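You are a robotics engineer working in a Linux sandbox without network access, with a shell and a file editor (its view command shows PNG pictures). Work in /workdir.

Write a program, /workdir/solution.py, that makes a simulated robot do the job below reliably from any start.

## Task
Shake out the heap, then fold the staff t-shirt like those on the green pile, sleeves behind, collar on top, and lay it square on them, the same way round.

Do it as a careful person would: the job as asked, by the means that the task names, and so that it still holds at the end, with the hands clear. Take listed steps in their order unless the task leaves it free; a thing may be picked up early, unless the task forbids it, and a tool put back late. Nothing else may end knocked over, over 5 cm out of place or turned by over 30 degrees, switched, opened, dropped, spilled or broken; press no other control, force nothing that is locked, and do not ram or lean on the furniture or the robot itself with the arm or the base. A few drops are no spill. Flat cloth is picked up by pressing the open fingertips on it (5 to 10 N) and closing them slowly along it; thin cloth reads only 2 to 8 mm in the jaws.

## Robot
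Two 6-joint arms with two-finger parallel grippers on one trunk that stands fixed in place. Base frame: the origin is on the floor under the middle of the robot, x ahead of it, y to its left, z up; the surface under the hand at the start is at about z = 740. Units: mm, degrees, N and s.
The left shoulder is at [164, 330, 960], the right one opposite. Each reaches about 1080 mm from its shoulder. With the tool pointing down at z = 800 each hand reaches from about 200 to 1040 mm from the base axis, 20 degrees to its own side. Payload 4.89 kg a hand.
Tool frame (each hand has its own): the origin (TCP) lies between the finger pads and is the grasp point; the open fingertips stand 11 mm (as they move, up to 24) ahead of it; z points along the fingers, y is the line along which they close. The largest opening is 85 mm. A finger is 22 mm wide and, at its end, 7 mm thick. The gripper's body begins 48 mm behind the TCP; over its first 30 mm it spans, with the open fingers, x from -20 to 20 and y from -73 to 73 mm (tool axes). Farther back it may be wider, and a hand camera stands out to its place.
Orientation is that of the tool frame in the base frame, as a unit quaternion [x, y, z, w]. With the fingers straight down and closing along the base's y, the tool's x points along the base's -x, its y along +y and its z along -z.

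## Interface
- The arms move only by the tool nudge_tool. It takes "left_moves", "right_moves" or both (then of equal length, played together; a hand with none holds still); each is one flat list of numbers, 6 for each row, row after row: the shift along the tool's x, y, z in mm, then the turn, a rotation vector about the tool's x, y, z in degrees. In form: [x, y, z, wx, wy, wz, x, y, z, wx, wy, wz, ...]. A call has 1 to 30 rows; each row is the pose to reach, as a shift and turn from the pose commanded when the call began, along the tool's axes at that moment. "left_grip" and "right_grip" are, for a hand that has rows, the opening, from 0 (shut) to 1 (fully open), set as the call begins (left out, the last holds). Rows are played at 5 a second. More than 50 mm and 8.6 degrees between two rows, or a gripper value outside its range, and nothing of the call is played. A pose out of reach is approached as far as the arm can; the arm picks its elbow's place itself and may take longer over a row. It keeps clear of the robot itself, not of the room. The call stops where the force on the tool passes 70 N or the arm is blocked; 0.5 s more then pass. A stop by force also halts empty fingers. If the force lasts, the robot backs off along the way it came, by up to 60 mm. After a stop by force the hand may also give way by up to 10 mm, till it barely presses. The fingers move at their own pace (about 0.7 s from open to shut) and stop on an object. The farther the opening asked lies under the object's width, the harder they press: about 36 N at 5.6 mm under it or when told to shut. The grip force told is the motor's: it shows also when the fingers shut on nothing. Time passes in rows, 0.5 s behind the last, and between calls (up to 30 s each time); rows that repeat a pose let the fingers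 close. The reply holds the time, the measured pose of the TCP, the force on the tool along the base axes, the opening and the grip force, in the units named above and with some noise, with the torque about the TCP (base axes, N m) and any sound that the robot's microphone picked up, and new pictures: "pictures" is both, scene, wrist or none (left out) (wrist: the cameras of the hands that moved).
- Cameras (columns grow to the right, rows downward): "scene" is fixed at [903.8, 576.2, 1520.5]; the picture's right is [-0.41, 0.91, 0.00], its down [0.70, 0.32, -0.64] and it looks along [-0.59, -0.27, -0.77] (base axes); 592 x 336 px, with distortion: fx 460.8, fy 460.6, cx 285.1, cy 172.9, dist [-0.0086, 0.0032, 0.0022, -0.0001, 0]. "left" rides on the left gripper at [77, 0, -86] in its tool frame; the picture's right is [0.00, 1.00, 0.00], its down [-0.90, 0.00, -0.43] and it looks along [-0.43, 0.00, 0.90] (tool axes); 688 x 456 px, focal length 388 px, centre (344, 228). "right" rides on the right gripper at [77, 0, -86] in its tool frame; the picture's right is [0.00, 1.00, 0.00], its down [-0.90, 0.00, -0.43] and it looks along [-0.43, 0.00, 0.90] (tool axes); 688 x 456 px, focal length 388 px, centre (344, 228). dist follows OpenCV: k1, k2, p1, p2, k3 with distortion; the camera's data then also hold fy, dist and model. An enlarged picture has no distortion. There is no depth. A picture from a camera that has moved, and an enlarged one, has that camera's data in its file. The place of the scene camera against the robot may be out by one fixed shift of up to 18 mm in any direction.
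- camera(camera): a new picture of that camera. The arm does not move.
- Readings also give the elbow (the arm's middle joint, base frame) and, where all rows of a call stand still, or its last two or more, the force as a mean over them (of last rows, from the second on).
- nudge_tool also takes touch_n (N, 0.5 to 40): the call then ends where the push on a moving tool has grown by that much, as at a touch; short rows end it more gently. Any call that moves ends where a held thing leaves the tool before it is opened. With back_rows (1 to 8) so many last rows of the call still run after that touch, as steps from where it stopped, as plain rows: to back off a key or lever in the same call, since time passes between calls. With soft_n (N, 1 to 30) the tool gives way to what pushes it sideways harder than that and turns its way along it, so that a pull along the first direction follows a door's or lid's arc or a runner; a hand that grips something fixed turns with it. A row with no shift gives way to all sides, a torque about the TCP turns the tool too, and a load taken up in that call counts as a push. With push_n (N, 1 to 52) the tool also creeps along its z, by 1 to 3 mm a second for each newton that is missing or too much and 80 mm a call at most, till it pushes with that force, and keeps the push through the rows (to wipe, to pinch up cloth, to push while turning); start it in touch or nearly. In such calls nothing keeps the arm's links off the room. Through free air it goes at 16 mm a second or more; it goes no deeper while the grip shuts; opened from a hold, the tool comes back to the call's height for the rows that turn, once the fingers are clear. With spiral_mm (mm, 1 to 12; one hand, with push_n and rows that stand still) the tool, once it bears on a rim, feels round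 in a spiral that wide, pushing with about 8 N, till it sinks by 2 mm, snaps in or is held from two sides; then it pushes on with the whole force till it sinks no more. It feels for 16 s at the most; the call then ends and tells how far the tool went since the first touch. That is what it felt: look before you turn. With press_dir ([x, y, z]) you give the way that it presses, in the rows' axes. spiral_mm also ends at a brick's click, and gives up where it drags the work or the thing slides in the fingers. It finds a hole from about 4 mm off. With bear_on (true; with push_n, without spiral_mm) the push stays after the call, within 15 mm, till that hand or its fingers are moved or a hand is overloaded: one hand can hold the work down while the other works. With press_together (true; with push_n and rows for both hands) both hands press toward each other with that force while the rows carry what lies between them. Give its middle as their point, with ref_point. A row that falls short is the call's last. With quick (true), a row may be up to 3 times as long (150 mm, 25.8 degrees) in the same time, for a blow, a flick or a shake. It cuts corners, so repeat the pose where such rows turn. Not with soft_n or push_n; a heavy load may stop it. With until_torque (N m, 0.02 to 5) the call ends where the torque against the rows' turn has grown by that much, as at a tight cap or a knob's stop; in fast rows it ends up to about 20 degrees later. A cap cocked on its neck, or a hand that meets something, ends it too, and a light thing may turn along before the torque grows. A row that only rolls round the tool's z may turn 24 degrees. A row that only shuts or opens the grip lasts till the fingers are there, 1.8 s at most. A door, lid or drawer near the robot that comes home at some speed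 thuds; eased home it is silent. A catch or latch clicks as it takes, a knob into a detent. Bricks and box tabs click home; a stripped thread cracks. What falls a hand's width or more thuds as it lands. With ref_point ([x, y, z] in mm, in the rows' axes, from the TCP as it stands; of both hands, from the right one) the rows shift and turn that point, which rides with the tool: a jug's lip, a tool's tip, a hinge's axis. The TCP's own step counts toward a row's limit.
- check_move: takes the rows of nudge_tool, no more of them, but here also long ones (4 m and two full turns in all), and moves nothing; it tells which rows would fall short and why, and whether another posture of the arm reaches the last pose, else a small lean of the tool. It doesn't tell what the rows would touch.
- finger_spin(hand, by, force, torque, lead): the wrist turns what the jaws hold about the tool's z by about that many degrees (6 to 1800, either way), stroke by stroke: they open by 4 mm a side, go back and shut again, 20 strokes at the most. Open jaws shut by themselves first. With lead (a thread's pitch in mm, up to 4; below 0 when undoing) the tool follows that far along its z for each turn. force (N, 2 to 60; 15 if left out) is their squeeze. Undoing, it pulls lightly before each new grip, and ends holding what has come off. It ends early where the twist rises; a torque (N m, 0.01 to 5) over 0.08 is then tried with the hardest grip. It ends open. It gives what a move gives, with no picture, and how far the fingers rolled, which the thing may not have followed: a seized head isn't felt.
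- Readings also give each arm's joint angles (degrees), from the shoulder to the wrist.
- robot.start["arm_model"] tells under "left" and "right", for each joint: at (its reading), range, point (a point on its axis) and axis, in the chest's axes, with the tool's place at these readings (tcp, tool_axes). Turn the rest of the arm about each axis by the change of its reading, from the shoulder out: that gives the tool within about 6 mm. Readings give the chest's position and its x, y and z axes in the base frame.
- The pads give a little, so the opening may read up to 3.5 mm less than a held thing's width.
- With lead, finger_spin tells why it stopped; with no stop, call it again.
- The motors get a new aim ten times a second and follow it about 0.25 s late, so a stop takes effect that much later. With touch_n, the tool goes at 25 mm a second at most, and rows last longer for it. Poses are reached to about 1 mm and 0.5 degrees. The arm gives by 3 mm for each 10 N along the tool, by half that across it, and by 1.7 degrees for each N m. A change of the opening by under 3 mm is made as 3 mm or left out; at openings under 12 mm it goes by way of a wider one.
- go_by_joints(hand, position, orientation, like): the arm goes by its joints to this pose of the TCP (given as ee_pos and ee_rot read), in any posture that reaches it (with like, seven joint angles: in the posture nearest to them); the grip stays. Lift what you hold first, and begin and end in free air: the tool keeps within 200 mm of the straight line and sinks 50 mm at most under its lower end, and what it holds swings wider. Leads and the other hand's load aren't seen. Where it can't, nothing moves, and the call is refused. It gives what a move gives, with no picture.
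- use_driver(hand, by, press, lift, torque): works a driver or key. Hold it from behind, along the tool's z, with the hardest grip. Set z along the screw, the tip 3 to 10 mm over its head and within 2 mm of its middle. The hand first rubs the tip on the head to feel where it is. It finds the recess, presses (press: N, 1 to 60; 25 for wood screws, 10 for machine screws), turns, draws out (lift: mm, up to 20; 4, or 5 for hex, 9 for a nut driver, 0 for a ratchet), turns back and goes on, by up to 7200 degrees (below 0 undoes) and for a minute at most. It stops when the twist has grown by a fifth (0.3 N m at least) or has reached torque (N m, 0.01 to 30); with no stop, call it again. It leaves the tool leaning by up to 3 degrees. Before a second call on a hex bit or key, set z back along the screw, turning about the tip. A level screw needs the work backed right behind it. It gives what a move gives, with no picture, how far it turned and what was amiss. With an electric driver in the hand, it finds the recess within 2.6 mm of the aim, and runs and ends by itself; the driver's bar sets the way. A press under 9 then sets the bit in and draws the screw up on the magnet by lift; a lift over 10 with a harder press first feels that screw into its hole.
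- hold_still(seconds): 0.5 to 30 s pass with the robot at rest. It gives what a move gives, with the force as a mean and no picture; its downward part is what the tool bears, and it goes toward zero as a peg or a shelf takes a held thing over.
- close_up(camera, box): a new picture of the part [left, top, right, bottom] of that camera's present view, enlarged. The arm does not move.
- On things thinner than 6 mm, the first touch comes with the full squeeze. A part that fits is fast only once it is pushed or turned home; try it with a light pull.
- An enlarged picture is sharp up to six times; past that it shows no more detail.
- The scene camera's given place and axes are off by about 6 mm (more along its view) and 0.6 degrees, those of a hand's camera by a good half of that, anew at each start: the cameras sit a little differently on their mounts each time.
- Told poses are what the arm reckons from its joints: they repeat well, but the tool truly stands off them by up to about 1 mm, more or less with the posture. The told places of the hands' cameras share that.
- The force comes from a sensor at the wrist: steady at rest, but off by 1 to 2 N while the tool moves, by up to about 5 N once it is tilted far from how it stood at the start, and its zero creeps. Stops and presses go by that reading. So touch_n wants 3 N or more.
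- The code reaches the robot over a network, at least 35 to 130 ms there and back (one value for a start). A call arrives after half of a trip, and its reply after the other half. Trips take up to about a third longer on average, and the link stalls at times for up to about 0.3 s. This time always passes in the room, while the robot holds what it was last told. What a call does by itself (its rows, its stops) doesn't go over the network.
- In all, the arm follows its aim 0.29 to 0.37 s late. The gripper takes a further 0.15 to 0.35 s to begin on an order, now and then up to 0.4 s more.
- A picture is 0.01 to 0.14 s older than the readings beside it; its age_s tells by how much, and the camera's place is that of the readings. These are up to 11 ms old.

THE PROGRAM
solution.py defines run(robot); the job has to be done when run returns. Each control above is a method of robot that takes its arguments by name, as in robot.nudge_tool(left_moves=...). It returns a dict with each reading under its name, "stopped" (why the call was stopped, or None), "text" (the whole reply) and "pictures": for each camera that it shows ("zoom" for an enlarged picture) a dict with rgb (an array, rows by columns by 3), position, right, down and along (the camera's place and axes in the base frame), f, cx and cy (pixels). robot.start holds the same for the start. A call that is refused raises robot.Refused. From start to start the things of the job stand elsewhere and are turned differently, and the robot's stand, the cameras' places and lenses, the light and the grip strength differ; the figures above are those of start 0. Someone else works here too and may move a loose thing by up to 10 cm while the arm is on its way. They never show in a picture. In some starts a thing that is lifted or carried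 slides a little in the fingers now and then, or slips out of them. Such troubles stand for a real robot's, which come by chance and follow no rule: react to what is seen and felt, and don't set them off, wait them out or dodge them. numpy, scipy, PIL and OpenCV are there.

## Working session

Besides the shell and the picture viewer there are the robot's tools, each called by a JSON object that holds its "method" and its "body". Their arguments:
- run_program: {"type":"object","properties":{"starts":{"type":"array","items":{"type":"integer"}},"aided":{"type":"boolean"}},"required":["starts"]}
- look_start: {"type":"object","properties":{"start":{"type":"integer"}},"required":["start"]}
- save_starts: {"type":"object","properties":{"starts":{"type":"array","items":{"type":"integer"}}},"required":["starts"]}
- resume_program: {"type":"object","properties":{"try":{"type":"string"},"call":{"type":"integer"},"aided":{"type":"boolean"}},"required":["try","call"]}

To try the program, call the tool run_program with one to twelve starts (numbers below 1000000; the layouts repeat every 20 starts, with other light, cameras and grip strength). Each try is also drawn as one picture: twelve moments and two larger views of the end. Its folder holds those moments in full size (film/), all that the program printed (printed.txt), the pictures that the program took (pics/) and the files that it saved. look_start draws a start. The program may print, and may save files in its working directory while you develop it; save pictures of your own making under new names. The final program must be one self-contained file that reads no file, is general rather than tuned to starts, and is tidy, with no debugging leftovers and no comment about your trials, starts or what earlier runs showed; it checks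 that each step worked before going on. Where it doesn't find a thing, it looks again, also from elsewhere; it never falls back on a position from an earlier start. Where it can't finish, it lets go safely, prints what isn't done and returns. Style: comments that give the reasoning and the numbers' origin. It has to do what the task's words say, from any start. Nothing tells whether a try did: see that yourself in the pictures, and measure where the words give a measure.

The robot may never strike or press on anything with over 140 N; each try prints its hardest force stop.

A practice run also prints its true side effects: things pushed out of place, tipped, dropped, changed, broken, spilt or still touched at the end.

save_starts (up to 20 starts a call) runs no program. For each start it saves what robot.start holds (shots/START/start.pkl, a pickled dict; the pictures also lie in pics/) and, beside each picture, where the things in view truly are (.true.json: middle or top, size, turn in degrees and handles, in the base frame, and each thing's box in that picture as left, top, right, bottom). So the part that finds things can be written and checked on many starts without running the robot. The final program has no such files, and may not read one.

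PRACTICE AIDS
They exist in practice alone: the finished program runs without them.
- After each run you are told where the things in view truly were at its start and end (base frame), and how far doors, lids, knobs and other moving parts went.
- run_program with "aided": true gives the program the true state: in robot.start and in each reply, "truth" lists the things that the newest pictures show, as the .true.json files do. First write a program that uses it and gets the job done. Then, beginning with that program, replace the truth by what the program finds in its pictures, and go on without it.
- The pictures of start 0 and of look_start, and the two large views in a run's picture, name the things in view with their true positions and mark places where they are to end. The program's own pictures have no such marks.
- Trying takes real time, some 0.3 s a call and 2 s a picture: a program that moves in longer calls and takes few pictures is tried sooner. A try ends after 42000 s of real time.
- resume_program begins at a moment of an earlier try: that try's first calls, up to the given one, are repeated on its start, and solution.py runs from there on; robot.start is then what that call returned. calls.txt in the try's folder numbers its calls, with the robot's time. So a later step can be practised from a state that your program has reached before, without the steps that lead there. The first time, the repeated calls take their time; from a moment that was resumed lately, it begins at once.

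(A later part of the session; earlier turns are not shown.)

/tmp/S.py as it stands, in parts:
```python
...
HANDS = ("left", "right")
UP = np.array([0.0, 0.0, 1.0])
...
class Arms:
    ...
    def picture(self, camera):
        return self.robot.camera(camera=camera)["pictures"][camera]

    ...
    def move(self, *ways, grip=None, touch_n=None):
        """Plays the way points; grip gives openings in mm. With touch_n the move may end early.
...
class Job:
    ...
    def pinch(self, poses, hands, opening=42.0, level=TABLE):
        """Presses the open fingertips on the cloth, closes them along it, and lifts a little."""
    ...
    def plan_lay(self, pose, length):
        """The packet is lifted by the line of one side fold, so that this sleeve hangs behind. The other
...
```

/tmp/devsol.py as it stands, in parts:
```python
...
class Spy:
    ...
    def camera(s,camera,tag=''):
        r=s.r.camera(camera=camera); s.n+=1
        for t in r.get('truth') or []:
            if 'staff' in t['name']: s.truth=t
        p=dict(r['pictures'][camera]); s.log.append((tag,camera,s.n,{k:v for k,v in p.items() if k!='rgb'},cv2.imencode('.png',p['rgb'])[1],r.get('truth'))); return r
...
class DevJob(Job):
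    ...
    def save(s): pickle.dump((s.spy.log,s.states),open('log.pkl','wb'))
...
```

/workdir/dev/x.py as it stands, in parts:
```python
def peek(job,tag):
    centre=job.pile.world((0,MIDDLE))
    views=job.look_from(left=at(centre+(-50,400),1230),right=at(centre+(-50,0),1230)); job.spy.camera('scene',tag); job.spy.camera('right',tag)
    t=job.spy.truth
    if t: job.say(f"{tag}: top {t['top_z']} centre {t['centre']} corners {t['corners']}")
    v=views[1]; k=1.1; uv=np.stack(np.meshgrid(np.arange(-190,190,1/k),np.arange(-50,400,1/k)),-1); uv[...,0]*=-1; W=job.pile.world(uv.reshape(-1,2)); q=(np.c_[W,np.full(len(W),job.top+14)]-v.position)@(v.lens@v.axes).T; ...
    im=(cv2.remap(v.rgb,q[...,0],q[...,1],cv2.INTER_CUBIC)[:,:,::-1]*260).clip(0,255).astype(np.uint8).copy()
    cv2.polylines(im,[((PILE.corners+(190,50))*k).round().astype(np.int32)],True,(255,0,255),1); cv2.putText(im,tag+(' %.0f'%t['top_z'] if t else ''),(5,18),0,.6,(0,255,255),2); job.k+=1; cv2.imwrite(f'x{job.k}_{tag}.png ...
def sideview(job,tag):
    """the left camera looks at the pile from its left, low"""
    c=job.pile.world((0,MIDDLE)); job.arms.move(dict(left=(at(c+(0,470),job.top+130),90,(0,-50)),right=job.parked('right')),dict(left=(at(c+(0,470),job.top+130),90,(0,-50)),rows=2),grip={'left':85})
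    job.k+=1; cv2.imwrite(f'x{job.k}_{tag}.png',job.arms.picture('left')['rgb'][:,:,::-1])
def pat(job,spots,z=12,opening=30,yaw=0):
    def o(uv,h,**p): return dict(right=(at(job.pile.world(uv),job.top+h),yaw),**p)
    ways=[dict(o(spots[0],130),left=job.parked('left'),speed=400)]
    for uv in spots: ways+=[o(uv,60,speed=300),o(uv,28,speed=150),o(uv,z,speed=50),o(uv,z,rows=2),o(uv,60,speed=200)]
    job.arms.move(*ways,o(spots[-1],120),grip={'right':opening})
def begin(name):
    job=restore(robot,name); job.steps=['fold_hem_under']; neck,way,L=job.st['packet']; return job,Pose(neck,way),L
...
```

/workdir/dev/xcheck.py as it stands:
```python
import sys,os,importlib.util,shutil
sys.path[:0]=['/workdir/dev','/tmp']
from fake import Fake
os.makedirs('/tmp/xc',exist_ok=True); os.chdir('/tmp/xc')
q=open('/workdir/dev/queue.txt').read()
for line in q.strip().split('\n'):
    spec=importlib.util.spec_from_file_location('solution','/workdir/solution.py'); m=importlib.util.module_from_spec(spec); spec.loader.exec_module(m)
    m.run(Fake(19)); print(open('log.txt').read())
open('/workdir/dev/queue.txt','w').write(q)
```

{"method": "resume_program", "body": {"try": "026_start404", "call": 75, "aided": true}}

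```text
start 404: the program ran to its end; ended at 175 s after 23 calls; force stops 0; side effects: none; picture: runs/027_start404/film.png
truly, at the start (base frame, mm): green staff t-shirt middle [557.0, 362.0, 784.0], its own corners (two of the hem, then the upper outer ends) [[463.0, 354.0, 744.0], [568.0, 381.0, 742.0], [477.0, 237.0, 752.0], [488.0, 422.0, 741.0]], the middle of its top edge [666.0, 331.0, 745.0], 12% lying open; folded green t-shirt middle [542.0, -116.0, 769.0], turned -87.0 degrees; folded green t-shirt middle [547.0, -120.0, 749.0], turned -89.0 degrees
truly, at the end (base frame, mm): green staff t-shirt middle [522.0, -123.0, 790.0], its own corners (two of the hem, then the upper outer ends) [[667.0, -76.0, 781.0], [662.0, -162.0, 781.0], [571.0, -70.0, 780.0], [574.0, -149.0, 792.0]], the middle of its top edge [704.0, -107.0, 781.0], 29% lying open
lay('st404',([(-116,332)],[(-125,285),(-125,240)]))
order True
laid: top 831.0 centre [522.0, -123.0, 791.0] corners [[702.0, -256.0, 789.0], [672.0, 28.0, 796.0], [357.0, 7.0, 802.0], [379.0, -266.0, 804.0]]
pat0: top 821.0 centre [522.0, -123.0, 790.0] corners [[702.0, -256.0, 789.0], [672.0, 28.0, 796.0], [357.0, 6.0, 802.0], [381.0, -273.0, 789.0]]
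pat1: top 816.0 centre [522.0, -123.0, 790.0] corners [[702.0, -256.0, 789.0], [672.0, 28.0, 796.0], [357.0, 6.0, 803.0], [380.0, -273.0, 792.0]]
```

```bash
cd /workdir; cut -c1-180 runs/027_start404/log.txt; cat > /tmp/xm.py <<'E'
import sys,glob,cv2,numpy as np
rows=[]
for r in sys.argv[1:]:
    ims=[cv2.imread(f) for f in sorted(glob.glob(f'/workdir/runs/{r}_start*/x*.png'))]
    rows+= [cv2.resize(i,(round(i.shape[1]*495/i.shape[0]),495)) for i in ims]
lines=[[]]
for i in rows:
    if sum(x.shape[1] for x in lines[-1])+i.shape[1]>1900: lines.append([])
    lines[-1].append(i)
lines=[np.hstack(l) for l in lines]; w=max(l.shape[1] for l in lines)
cv2.imwrite('/tmp/m.png',np.vstack([np.pad(l,((0,0),(0,w-l.shape[1]),(0,0))) for l in lines]))
E
cp /tmp/xm.py dev/xm.py; python /tmp/xm.py 027
```

```text
  order True
[1 move 16] t=134.4 real=7 l:[458, 250, 761] L4 F[0.4, 0.0, -0.1] w85.2 r:[699, 251, 760] L8 F[-0.7, -0.1, 1.1] w85.2
[2 press_shut 6] t=139.4 real=75 l:[459, 249, 768] L4 F[1.9, -1.5, 7.2] w8.4 r:[699, 252, 769] L8 F[-0.3, 0.6, 7.8] w6.8
[3 move 1] t=140.4 real=89 l:[457, 249, 786] L4 F[1.5, 0.3, -0.3] w8.0 r:[699, 251, 785] L8 F[-1.1, 0.0, 0.4] w6.8
[4 move 30] t=147.2 real=190 l:[635, -268, 1052] L56 F[1.2, -2.0, -2.4] w6.8 r:[389, -279, 1052] L56 F[4.3, -1.6, -1.1] w6.4
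[5 move 12] t=150.2 real=242 l:[622, 0, 812] L42 F[0.5, -0.8, 0.3] w6.8 r:[377, -11, 811] L42 F[3.3, -1.9, 3.5] w6.4
[6 move 11] t=154.2 real=299 l:[619, 50, 891] L42 F[1.5, -1.3, -1.9] w20.0 r:[374, 38, 891] L42 F[2.0, -1.3, -0.4] w20.4
[7 move 11] t=157.1 real=304 l:[495, 284, 1254] L8 F[0.6, 0.1, -0.2] w85.2 r:[494, -115, 1254] L8 F[0.2, -0.4, 0.1] w84.8
  laid: top 831.0 centre [522.0, -123.0, 791.0] corners [[702.0, -256.0, 789.0], [672.0, 28.0, 796.0], [357.0, 7.0, 802.0], [379.0, -266.0, 804.0]]
[12 move 18] t=161.7 real=332 l:[421, 784, 1244] L0 F[0.3, 0.0, -0.1] w85.2 r:[388, -240, 922] L0 F[-0.2, -0.1, -0.3] w29.6
[13 move 6] t=164.4 real=335 l:[497, 284, 1253] L8 F[0.3, 0.4, -0.3] w85.2 r:[496, -116, 1254] L8 F[0.0, -0.4, -0.3] w84.8
  pat0: top 821.0 centre [522.0, -123.0, 790.0] corners [[702.0, -256.0, 789.0], [672.0, 28.0, 796.0], [357.0, 6.0, 802.0], [381.0, -273.0, 789.0]]
[18 move 27] t=171.6 real=382 l:[418, 784, 1245] L0 F[0.9, 0.1, -0.4] w85.2 r:[479, -246, 922] L0 F[0.2, 0.3, 0.0] w30.0
[19 move 6] t=174.3 real=384 l:[494, 284, 1254] L8 F[0.4, 0.1, -0.6] w85.2 r:[496, -116, 1253] L8 F[0.6, -0.5, -0.1] w85.2
  pat1: top 816.0 centre [522.0, -123.0, 790.0] corners [[702.0, -256.0, 789.0], [672.0, 28.0, 796.0], [357.0, 6.0, 803.0], [380.0, -273.0, 792.0]]
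```

View /tmp/m.png

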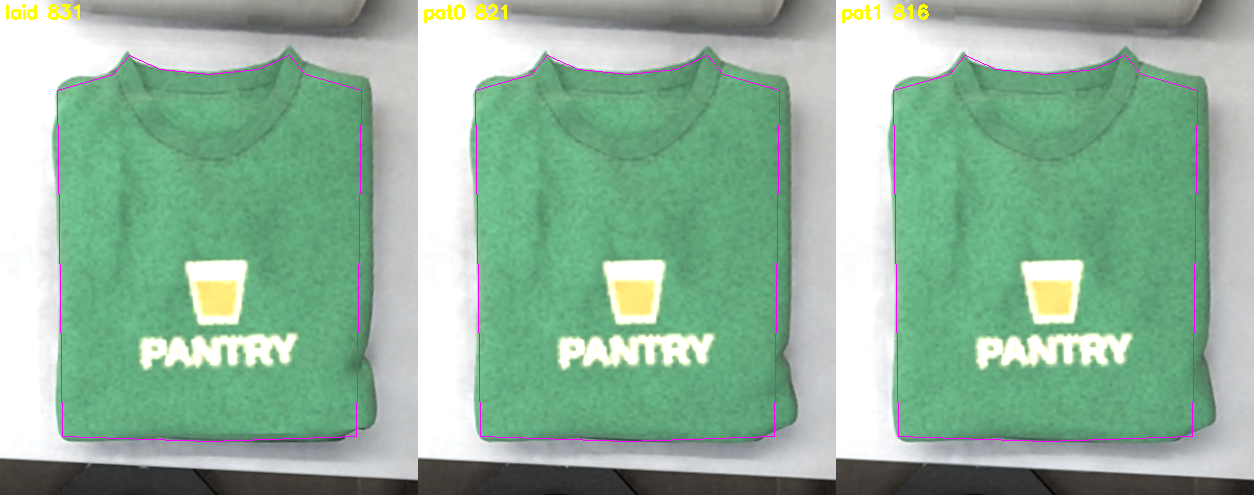

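```bash
cd /workdir; cat >> dev/x.py <<'E'
def scene(job,tag):
    job.k+=1; cv2.imwrite(f'x{job.k}_{tag}.png',job.spy.camera('scene',tag)['pictures']['scene']['rgb'][:,:,::-1])
def lay2(name,rise=0,pats=()):
    job,pose,L=begin(name)
    try:
        poses,lay,leave,side=job.plan_lay(pose,L)
        leave[1]=dict(leave[1],**{h:(leave[1][h][0]+rise*UP,leave[1][h][1]) for h in HANDS})
        job.pinch(poses,HANDS,opening=85); scene(job,'before'); job.arms.move(*lay); scene(job,'down'); job.arms.move(*leave,grip={h:20 for h in HANDS}); scene(job,'left'); peek(job,'laid'); sideview(job,'side')
        for k,p in enumerate(pats): pat(job,[(side*u,v) for u,v in p]); peek(job,f'pat{k}')
        if pats: sideview(job,'side')
    finally: job.save()
E
echo "lay2('st406',7,([(-116,332),(-125,275),(-125,215)],[(122,60),(122,160),(122,330)]))" > dev/queue.txt; timeout 200 python dev/xcheck.py 2>&1 | cut -c1-170 | tail -22; cat dev/queue.txt; python - <<'E'
import cv2
cv2.imwrite('/tmp/m.png',cv2.imread('/workdir/shots/6/pics/000_scene.png'))
E
```

```text
lay2('st406',7,([(-116,332),(-125,275),(-125,215)],[(122,60),(122,160),(122,330)]))
order True
  order True
[1 move 15] t=3.6 real=0 l:[803, 240, 759] L0 F[0.0, 0.0, 0.0] w85.0 r:[565, 242, 760] L4 F[0.0, 0.0, 0.0] w85.0
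[2 press_shut 6] t=5.4 real=0 l:[803, 240, 759] L0 F[0.0, 0.0, 0.0] w3.0 r:[565, 242, 760] L4 F[0.0, 0.0, 0.0] w3.0
[3 move 2] t=6.4 real=0 l:[803, 240, 789] L0 F[0.0, 0.0, 0.0] w3.0 r:[565, 242, 790] L4 F[0.0, 0.0, 0.0] w3.0
[5 move 30] t=13.0 real=0 l:[520, -283, 1051] L56 F[0.0, 0.0, 0.0] w3.0 r:[760, -285, 1051] L56 F[0.0, 0.0, 0.0] w3.0
[6 move 12] t=16.0 real=0 l:[523, -11, 806] L56 F[0.0, 0.0, 0.0] w3.0 r:[762, -21, 814] L30 F[0.0, 0.0, 0.0] w3.0
[8 move 11] t=18.8 real=0 l:[524, 39, 886] L56 F[0.0, 0.0, 0.0] w20.0 r:[763, 25, 896] L20 F[0.0, 0.0, 0.0] w20.0
[10 move 11] t=21.6 real=0 l:[639, 271, 1254] L8 F[0.0, 0.0, 0.0] w85.0 r:[639, -129, 1254] L8 F[0.0, 0.0, 0.0] w85.0
[15 move 9] t=24.0 real=1 l:[686, 360, 923] L50 F[0.0, 0.0, 0.0] w85.0 r:[567, -244, 1244] L0 F[0.0, 0.0, 0.0] w85.0
[17 move 30] t=30.6 real=1 l:[567, 766, 1244] L0 F[0.0, 0.0, 0.0] w85.0 r:[641, -253, 862] L0 F[0.0, 0.0, 0.0] w30.000000000000004
[18 move 9] t=33.0 real=1 l:[567, 766, 1244] L0 F[0.0, 0.0, 0.0] w85.0 r:[641, -253, 922] L0 F[0.0, 0.0, 0.0] w30.000000000000004
[19 move 6] t=34.8 real=1 l:[639, 271, 1254] L8 F[0.0, 0.0, 0.0] w85.0 r:[639, -129, 1254] L8 F[0.0, 0.0, 0.0] w85.0
[24 move 30] t=41.4 real=1 l:[567, 766, 1244] L0 F[0.0, 0.0, 0.0] w85.0 r:[528, -5, 862] L0 F[0.0, 0.0, 0.0] w30.000000000000004
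[25 move 9] t=43.8 real=1 l:[567, 766, 1244] L0 F[0.0, 0.0, 0.0] w85.0 r:[528, -5, 922] L0 F[0.0, 0.0, 0.0] w30.000000000000004
[26 move 6] t=45.6 real=1 l:[639, 271, 1254] L8 F[0.0, 0.0, 0.0] w85.0 r:[639, -129, 1254] L8 F[0.0, 0.0, 0.0] w85.0
[31 move 9] t=48.0 real=1 l:[686, 360, 923] L50 F[0.0, 0.0, 0.0] w85.0 r:[567, -244, 1244] L0 F[0.0, 0.0, 0.0] w85.0

lay2('st406',7,([(-116,332),(-125,275),(-125,215)],[(122,60),(122,160),(122,330)]))
```

{"method": "resume_program", "body": {"try": "026_start406", "call": 75, "aided": true}}

```text
start 406: the program ran to its end; ended at 189 s after 32 calls; force stops 0; side effects: none; picture: runs/028_start406/film.png
truly, at the start (base frame, mm): green staff t-shirt middle [707.0, 362.0, 784.0], its own corners (two of the hem, then the upper outer ends) [[613.0, 354.0, 744.0], [718.0, 381.0, 742.0], [627.0, 237.0, 752.0], [638.0, 422.0, 741.0]], the middle of its top edge [816.0, 331.0, 745.0], 12% lying open; folded green t-shirt middle [685.0, -125.0, 769.0], turned -90.0 degrees; folded green t-shirt middle [691.0, -133.0, 749.0], turned -93.0 degrees
truly, at the end (base frame, mm): green staff t-shirt middle [677.0, -137.0, 791.0], its own corners (two of the hem, then the upper outer ends) [[792.0, -94.0, 781.0], [798.0, -179.0, 790.0], [746.0, -93.0, 780.0], [726.0, -161.0, 795.0]], the middle of its top edge [867.0, -129.0, 781.0], 29% lying open
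lay2('st406',7,([(-116,332),(-125,275),(-125,215)],[(122,60),(122,160),(122,330)]))
order True
laid: top 835.0 centre [677.0, -136.0, 792.0] corners [[848.0, -278.0, 783.0], [817.0, 10.0, 786.0], [520.0, -2.0, 798.0], [542.0, -281.0, 806.0]]
pat0: top 824.0 centre [677.0, -137.0, 791.0] corners [[848.0, -278.0, 783.0], [817.0, 10.0, 786.0], [520.0, -2.0, 798.0], [539.0, -282.0, 792.0]]
pat1: top 824.0 centre [677.0, -137.0, 791.0] corners [[848.0, -278.0, 783.0], [818.0, 11.0, 786.0], [519.0, -2.0, 795.0], [539.0, -282.0, 792.0]]
```

```bash
cd /workdir; cut -c1-180 runs/028_start406/log.txt; python /tmp/xm.py 028
```

```text
  order True
[1 move 15] t=135.1 real=9 l:[804, 240, 759] L0 F[-0.7, -0.6, 0.7] w85.2 r:[566, 244, 760] L4 F[-0.2, 0.5, -0.5] w85.2
[2 press_shut 6] t=139.8 real=95 l:[803, 240, 768] L0 F[-1.7, 0.5, 8.1] w6.8 r:[568, 245, 768] L4 F[3.1, 1.5, 7.8] w7.2
[3 move 1] t=140.7 real=112 l:[802, 240, 784] L0 F[-2.7, 0.0, -0.9] w6.4 r:[564, 241, 783] L4 F[2.1, 0.4, -0.8] w6.8
[5 move 30] t=147.6 real=226 l:[522, -285, 1051] L56 F[-0.2, -0.6, -0.8] w5.2 r:[758, -285, 1054] L56 F[-3.2, 0.6, -2.5] w6.4
[6 move 12] t=150.8 real=277 l:[525, -12, 807] L56 F[-0.3, -2.1, 1.2] w5.2 r:[760, -21, 816] L30 F[-2.0, 0.9, 0.5] w6.4
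[8 move 11] t=154.2 real=325 l:[525, 38, 887] L56 F[-1.4, -0.9, -1.4] w20.0 r:[762, 25, 896] L20 F[-0.6, 0.1, -1.2] w19.6
[10 move 11] t=157.5 real=328 l:[639, 270, 1256] L8 F[0.2, 0.3, 0.4] w85.2 r:[638, -127, 1256] L8 F[0.0, -0.7, -0.1] w85.2
  laid: top 835.0 centre [677.0, -136.0, 792.0] corners [[848.0, -278.0, 783.0], [817.0, 10.0, 786.0], [520.0, -2.0, 798.0], [542.0, -281.0, 806.0]]
[15 move 9] t=160.7 real=332 l:[685, 360, 923] L50 F[-1.6, -0.7, 0.1] w85.2 r:[567, -244, 1243] L0 F[0.1, 0.2, 0.0] w85.2
[17 move 30] t=167.6 real=380 l:[566, 766, 1242] L0 F[-0.5, -0.2, -0.4] w85.2 r:[642, -252, 862] L0 F[-0.7, 0.0, 0.3] w30.0
[18 move 9] t=170.1 real=402 l:[567, 766, 1242] L0 F[-0.7, -0.9, -0.4] w85.2 r:[642, -252, 921] L0 F[-0.8, 0.2, -0.5] w30.0
[19 move 6] t=172.3 real=405 l:[639, 271, 1253] L8 F[0.9, 0.5, -0.6] w85.2 r:[640, -129, 1253] L8 F[0.3, -0.5, 0.0] w85.2
  pat0: top 824.0 centre [677.0, -137.0, 791.0] corners [[848.0, -278.0, 783.0], [817.0, 10.0, 786.0], [520.0, -2.0, 798.0], [539.0, -282.0, 792.0]]
[24 move 30] t=180.5 real=445 l:[566, 766, 1244] L0 F[-0.5, 0.0, -0.1] w85.2 r:[528, -4, 863] L0 F[-0.4, -0.1, 0.2] w30.4
[25 move 9] t=183.0 real=463 l:[566, 766, 1244] L0 F[0.1, -0.1, -1.1] w85.2 r:[528, -4, 922] L0 F[0.5, 0.0, -0.5] w30.4
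[26 move 6] t=185.1 real=465 l:[639, 271, 1254] L8 F[-0.2, 0.0, -0.5] w85.2 r:[640, -128, 1255] L8 F[-1.3, -0.2, 0.3] w85.2
  pat1: top 824.0 centre [677.0, -137.0, 791.0] corners [[848.0, -278.0, 783.0], [818.0, 11.0, 786.0], [519.0, -2.0, 795.0], [539.0, -282.0, 792.0]]
[31 move 9] t=189.0 real=468 l:[687, 360, 923] L50 F[-1.1, -0.5, -0.5] w85.2 r:[567, -245, 1244] L0 F[0.0, 0.0, 0.3] w85.2
```

View /tmp/m.png

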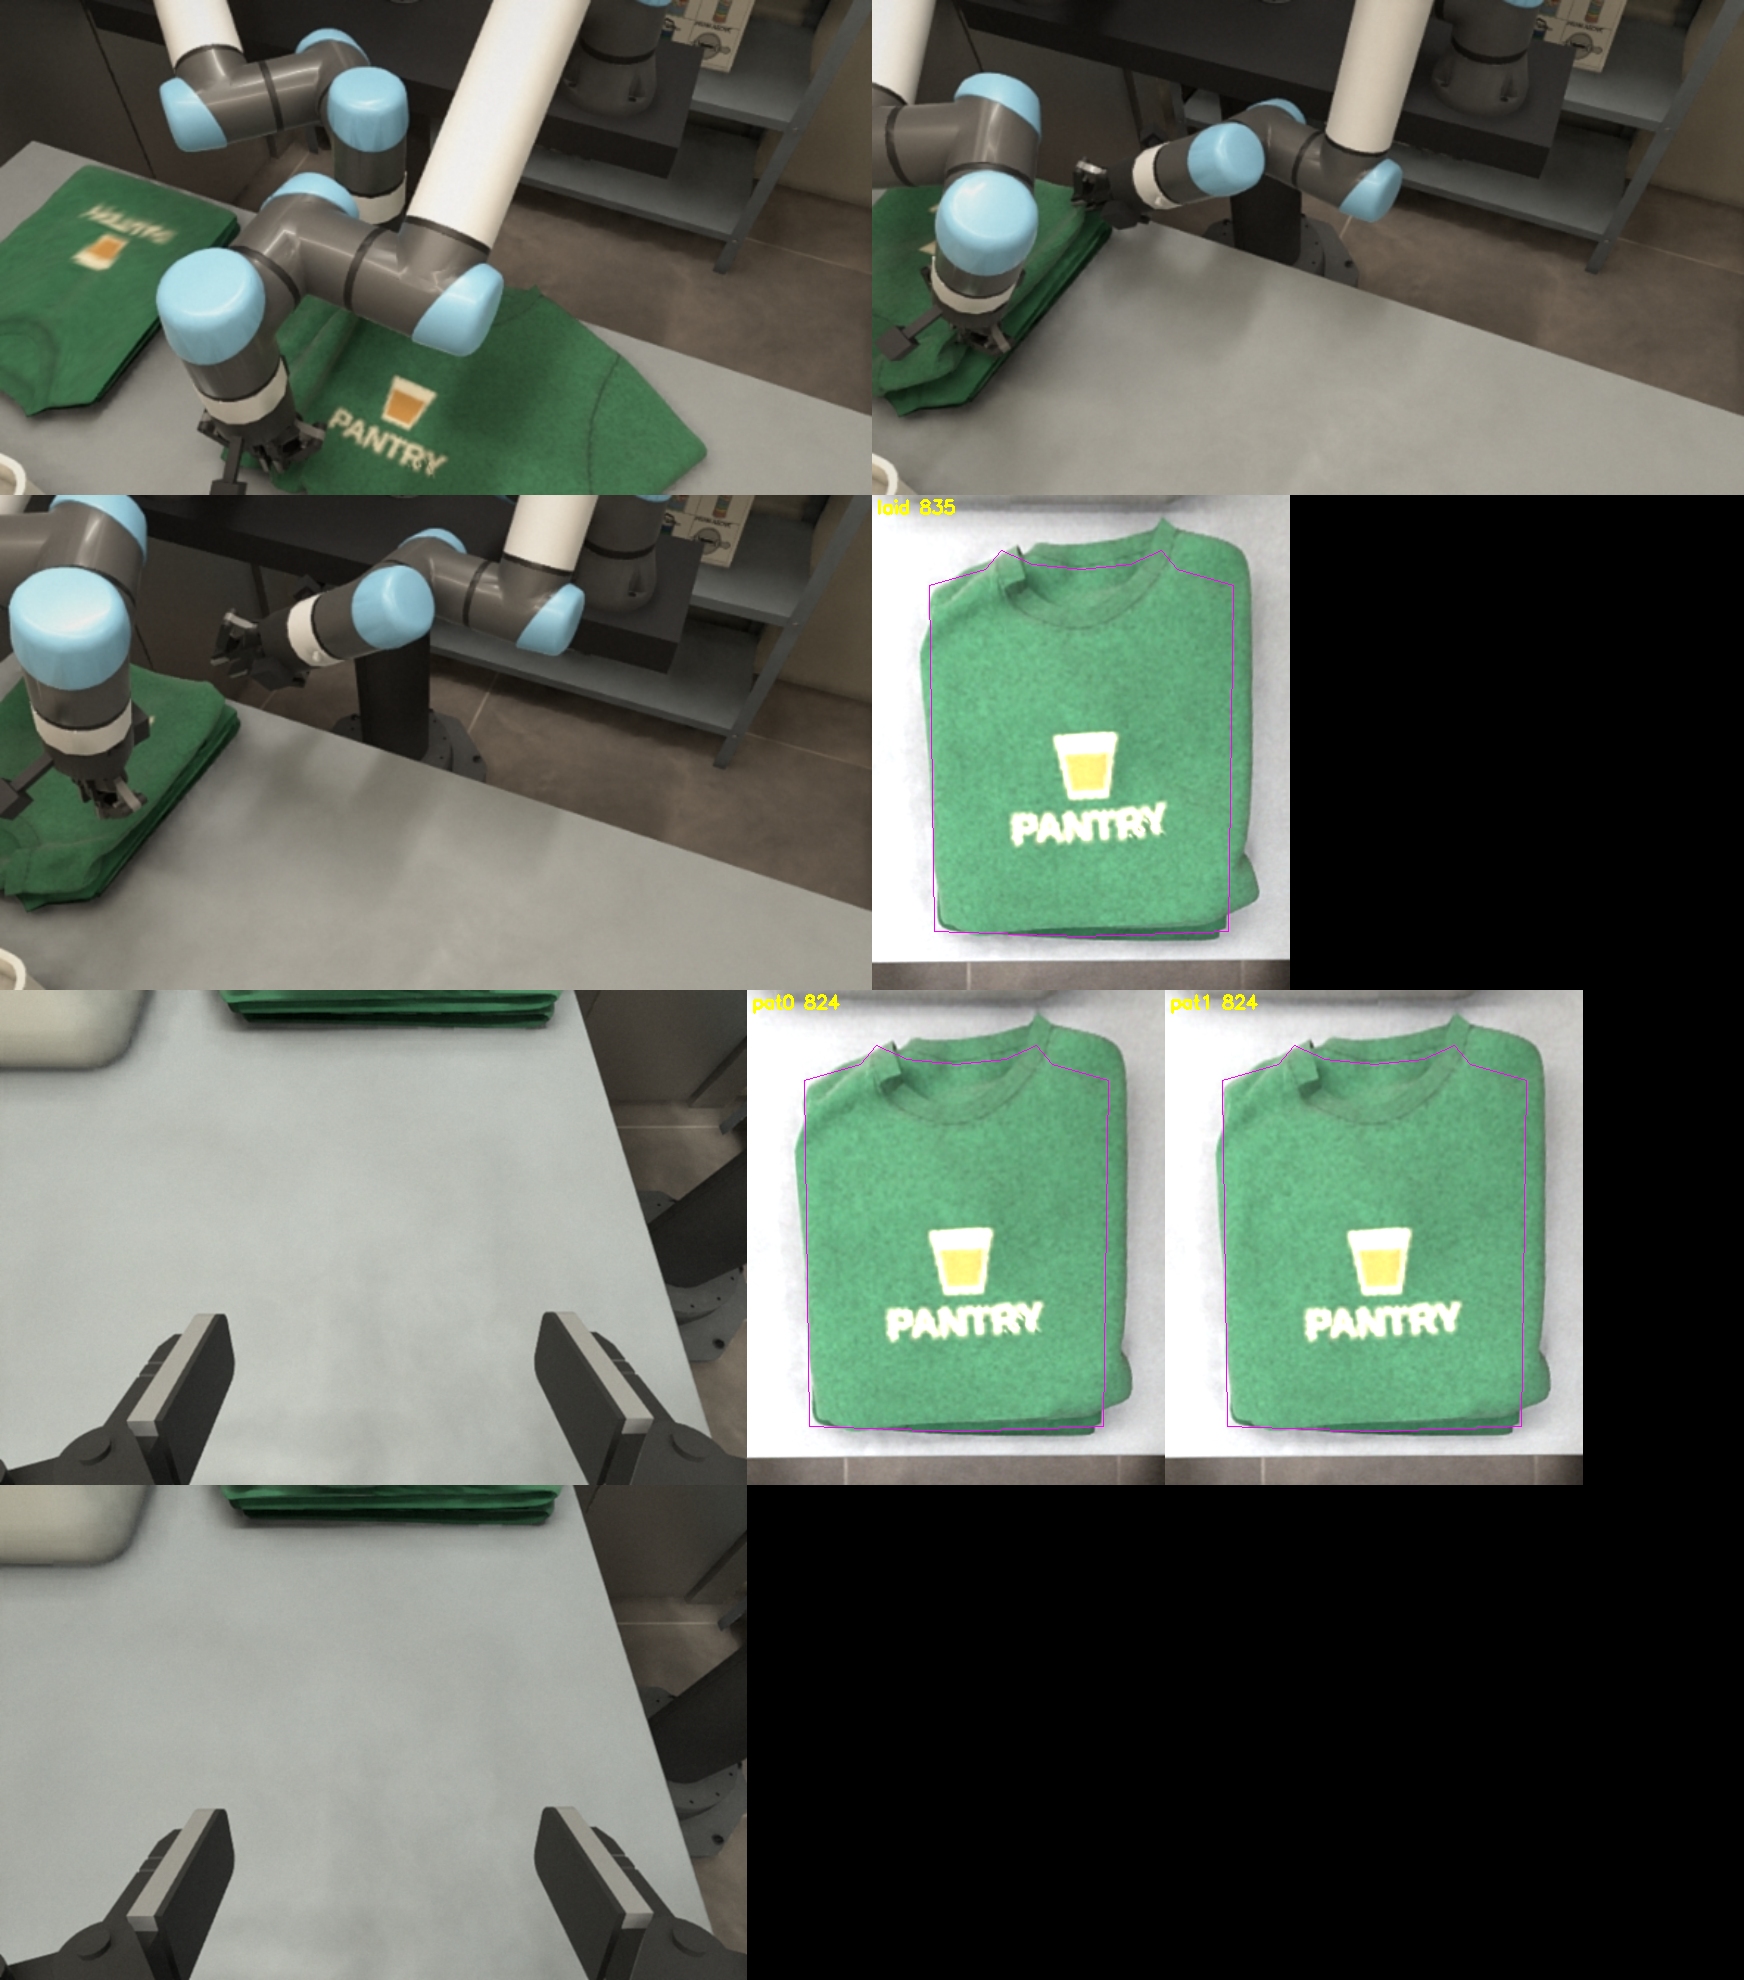

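```bash
cd /workdir; cat >> dev/x.py <<'E'
def hands(job,tag):
    for h in HANDS: job.k+=1; cv2.imwrite(f'x{job.k:02d}_{tag}.png',job.arms.picture(h)['rgb'][:,:,::-1])
def lay3(name,wait=15,slow=300,rise=5,watch=False,pats=([(-116,332),(-125,275)],),edit=None):
    job,pose,L=begin(name)
    try:
        poses,lay,leave,side=job.plan_lay(pose,L)
        leave[1]=dict(leave[1],**{h:(leave[1][h][0]+rise*UP,leave[1][h][1]) for h in HANDS})
        for w in lay[:5]: w['speed']=slow
        for w in lay[1:5]: w['rows']=5
        lay[5]['rows']=wait
        if edit: edit(job,lay,leave)
        job.pinch(poses,HANDS,opening=85)
        if watch:
            job.arms.move(*lay[:6]); scene(job,'hang'); hands(job,'hang'); job.arms.move(*lay[6:9]); scene(job,'over'); hands(job,'over'); job.arms.move(*lay[9:])
        else: job.arms.move(*lay)
        job.arms.move(*leave,grip={h:20 for h in HANDS}); peek(job,'laid')
        for k,p in enumerate(pats): pat(job,[(side*u,v) for u,v in p]); peek(job,f'pat{k}')
    finally: job.save()
E
sed -i "s/f'x{job.k}_/f'x{job.k:02d}_/g" dev/x.py; echo "lay3('st406',watch=True)" > dev/queue.txt; timeout 200 python dev/xcheck.py 2>&1 | cut -c1-170 | tail -14; cat dev/queue.txt
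```

```text
order True
  order True
[1 move 15] t=3.6 real=0 l:[803, 240, 759] L0 F[0.0, 0.0, 0.0] w85.0 r:[565, 242, 760] L4 F[0.0, 0.0, 0.0] w85.0
[2 press_shut 6] t=5.4 real=0 l:[803, 240, 759] L0 F[0.0, 0.0, 0.0] w3.0 r:[565, 242, 760] L4 F[0.0, 0.0, 0.0] w3.0
[3 move 2] t=6.4 real=0 l:[803, 240, 789] L0 F[0.0, 0.0, 0.0] w3.0 r:[565, 242, 790] L4 F[0.0, 0.0, 0.0] w3.0
[4 move 30] t=13.0 real=0 l:[523, -12, 1286] L56 F[0.0, 0.0, 0.0] w3.0 r:[750, -34, 1294] L30 F[0.0, 0.0, 0.0] w3.0
[5 move 10] t=15.6 real=0 l:[523, -12, 1286] L56 F[0.0, 0.0, 0.0] w3.0 r:[750, -34, 1294] L30 F[0.0, 0.0, 0.0] w3.0
[9 move 10] t=18.2 real=1 l:[520, -283, 1051] L56 F[0.0, 0.0, 0.0] w3.0 r:[760, -285, 1051] L56 F[0.0, 0.0, 0.0] w3.0
[13 move 11] t=21.0 real=1 l:[523, -11, 806] L56 F[0.0, 0.0, 0.0] w3.0 r:[762, -21, 814] L30 F[0.0, 0.0, 0.0] w3.0
[14 move 11] t=23.8 real=1 l:[524, 39, 886] L56 F[0.0, 0.0, 0.0] w20.0 r:[763, 25, 896] L20 F[0.0, 0.0, 0.0] w20.0
[15 move 11] t=26.6 real=1 l:[639, 271, 1254] L8 F[0.0, 0.0, 0.0] w85.0 r:[639, -129, 1254] L8 F[0.0, 0.0, 0.0] w85.0
[20 move 27] t=32.6 real=1 l:[567, 766, 1244] L0 F[0.0, 0.0, 0.0] w85.0 r:[581, -253, 922] L0 F[0.0, 0.0, 0.0] w30.000000000000004
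[21 move 6] t=34.4 real=1 l:[639, 271, 1254] L8 F[0.0, 0.0, 0.0] w85.0 r:[639, -129, 1254] L8 F[0.0, 0.0, 0.0] w85.0

lay3('st406',watch=True)
```

```bash
cd /workdir; ls; ls dev; ls runs | tail -5; cat dev/queue.txt; wc -l dev/p*.py solution.py
```

```text
dev
keep
pics
runs
shots
solution.py
start0
__pycache__
build.sh
choose.py
core.py
dec.py
draw.py
exp.py
fake.py
fin2.py
final_b4.py
finals.py
fk.sh
geo.py
layplan.py
lib0.py
mkst.py
mont.py
p1_arms.py
p1_arms_b1.py
p1_arms_b2.py
p1_arms_b3.py
p1_arms_b3x.py
p1_arms_b4.py
p2_see.py
p2_see_b1.py
p2_see_b2.py
p2_see_b3.py
p2_see_b3x.py
p2_see_b4.py
p3_job.py
p3_job_b1.py
p3_job_b2.py
p3_job_b3.py
p3_job_b3x.py
p3_job_b4.py
p3_job_lay1.py
p3_job_pre3.py
pinches.py
queue.txt
re2.py
replay.py
sheet.py
sheet2.py
st119.pkl
st402.pkl
st404.pkl
st405.pkl
st406.pkl
st412.pkl
st413.pkl
tail.py
tail_b2.py
tail_b3.py
variants.py
world.py
x.py
xbuild.sh
xcheck.py
xhead.py
xm.py
026_start413
026_start416
026_start418
027_start404
028_start406
lay3('st406',watch=True)
   261 dev/p1_arms.py
   233 dev/p1_arms_b1.py
   242 dev/p1_arms_b2.py
   242 dev/p1_arms_b3.py
   242 dev/p1_arms_b3x.py
   261 dev/p1_arms_b4.py
   358 dev/p2_see.py
   319 dev/p2_see_b1.py
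   333 dev/p2_see_b2.py
   346 dev/p2_see_b3.py
   356 dev/p2_see_b3x.py
   358 dev/p2_see_b4.py
   602 dev/p3_job.py
   465 dev/p3_job_b1.py
   552 dev/p3_job_b2.py
   559 dev/p3_job_b3.py
   591 dev/p3_job_b3x.py
   602 dev/p3_job_b4.py
   466 dev/p3_job_lay1.py
   565 dev/p3_job_pre3.py
    17 dev/pinches.py
  1351 solution.py
  9321 total
```

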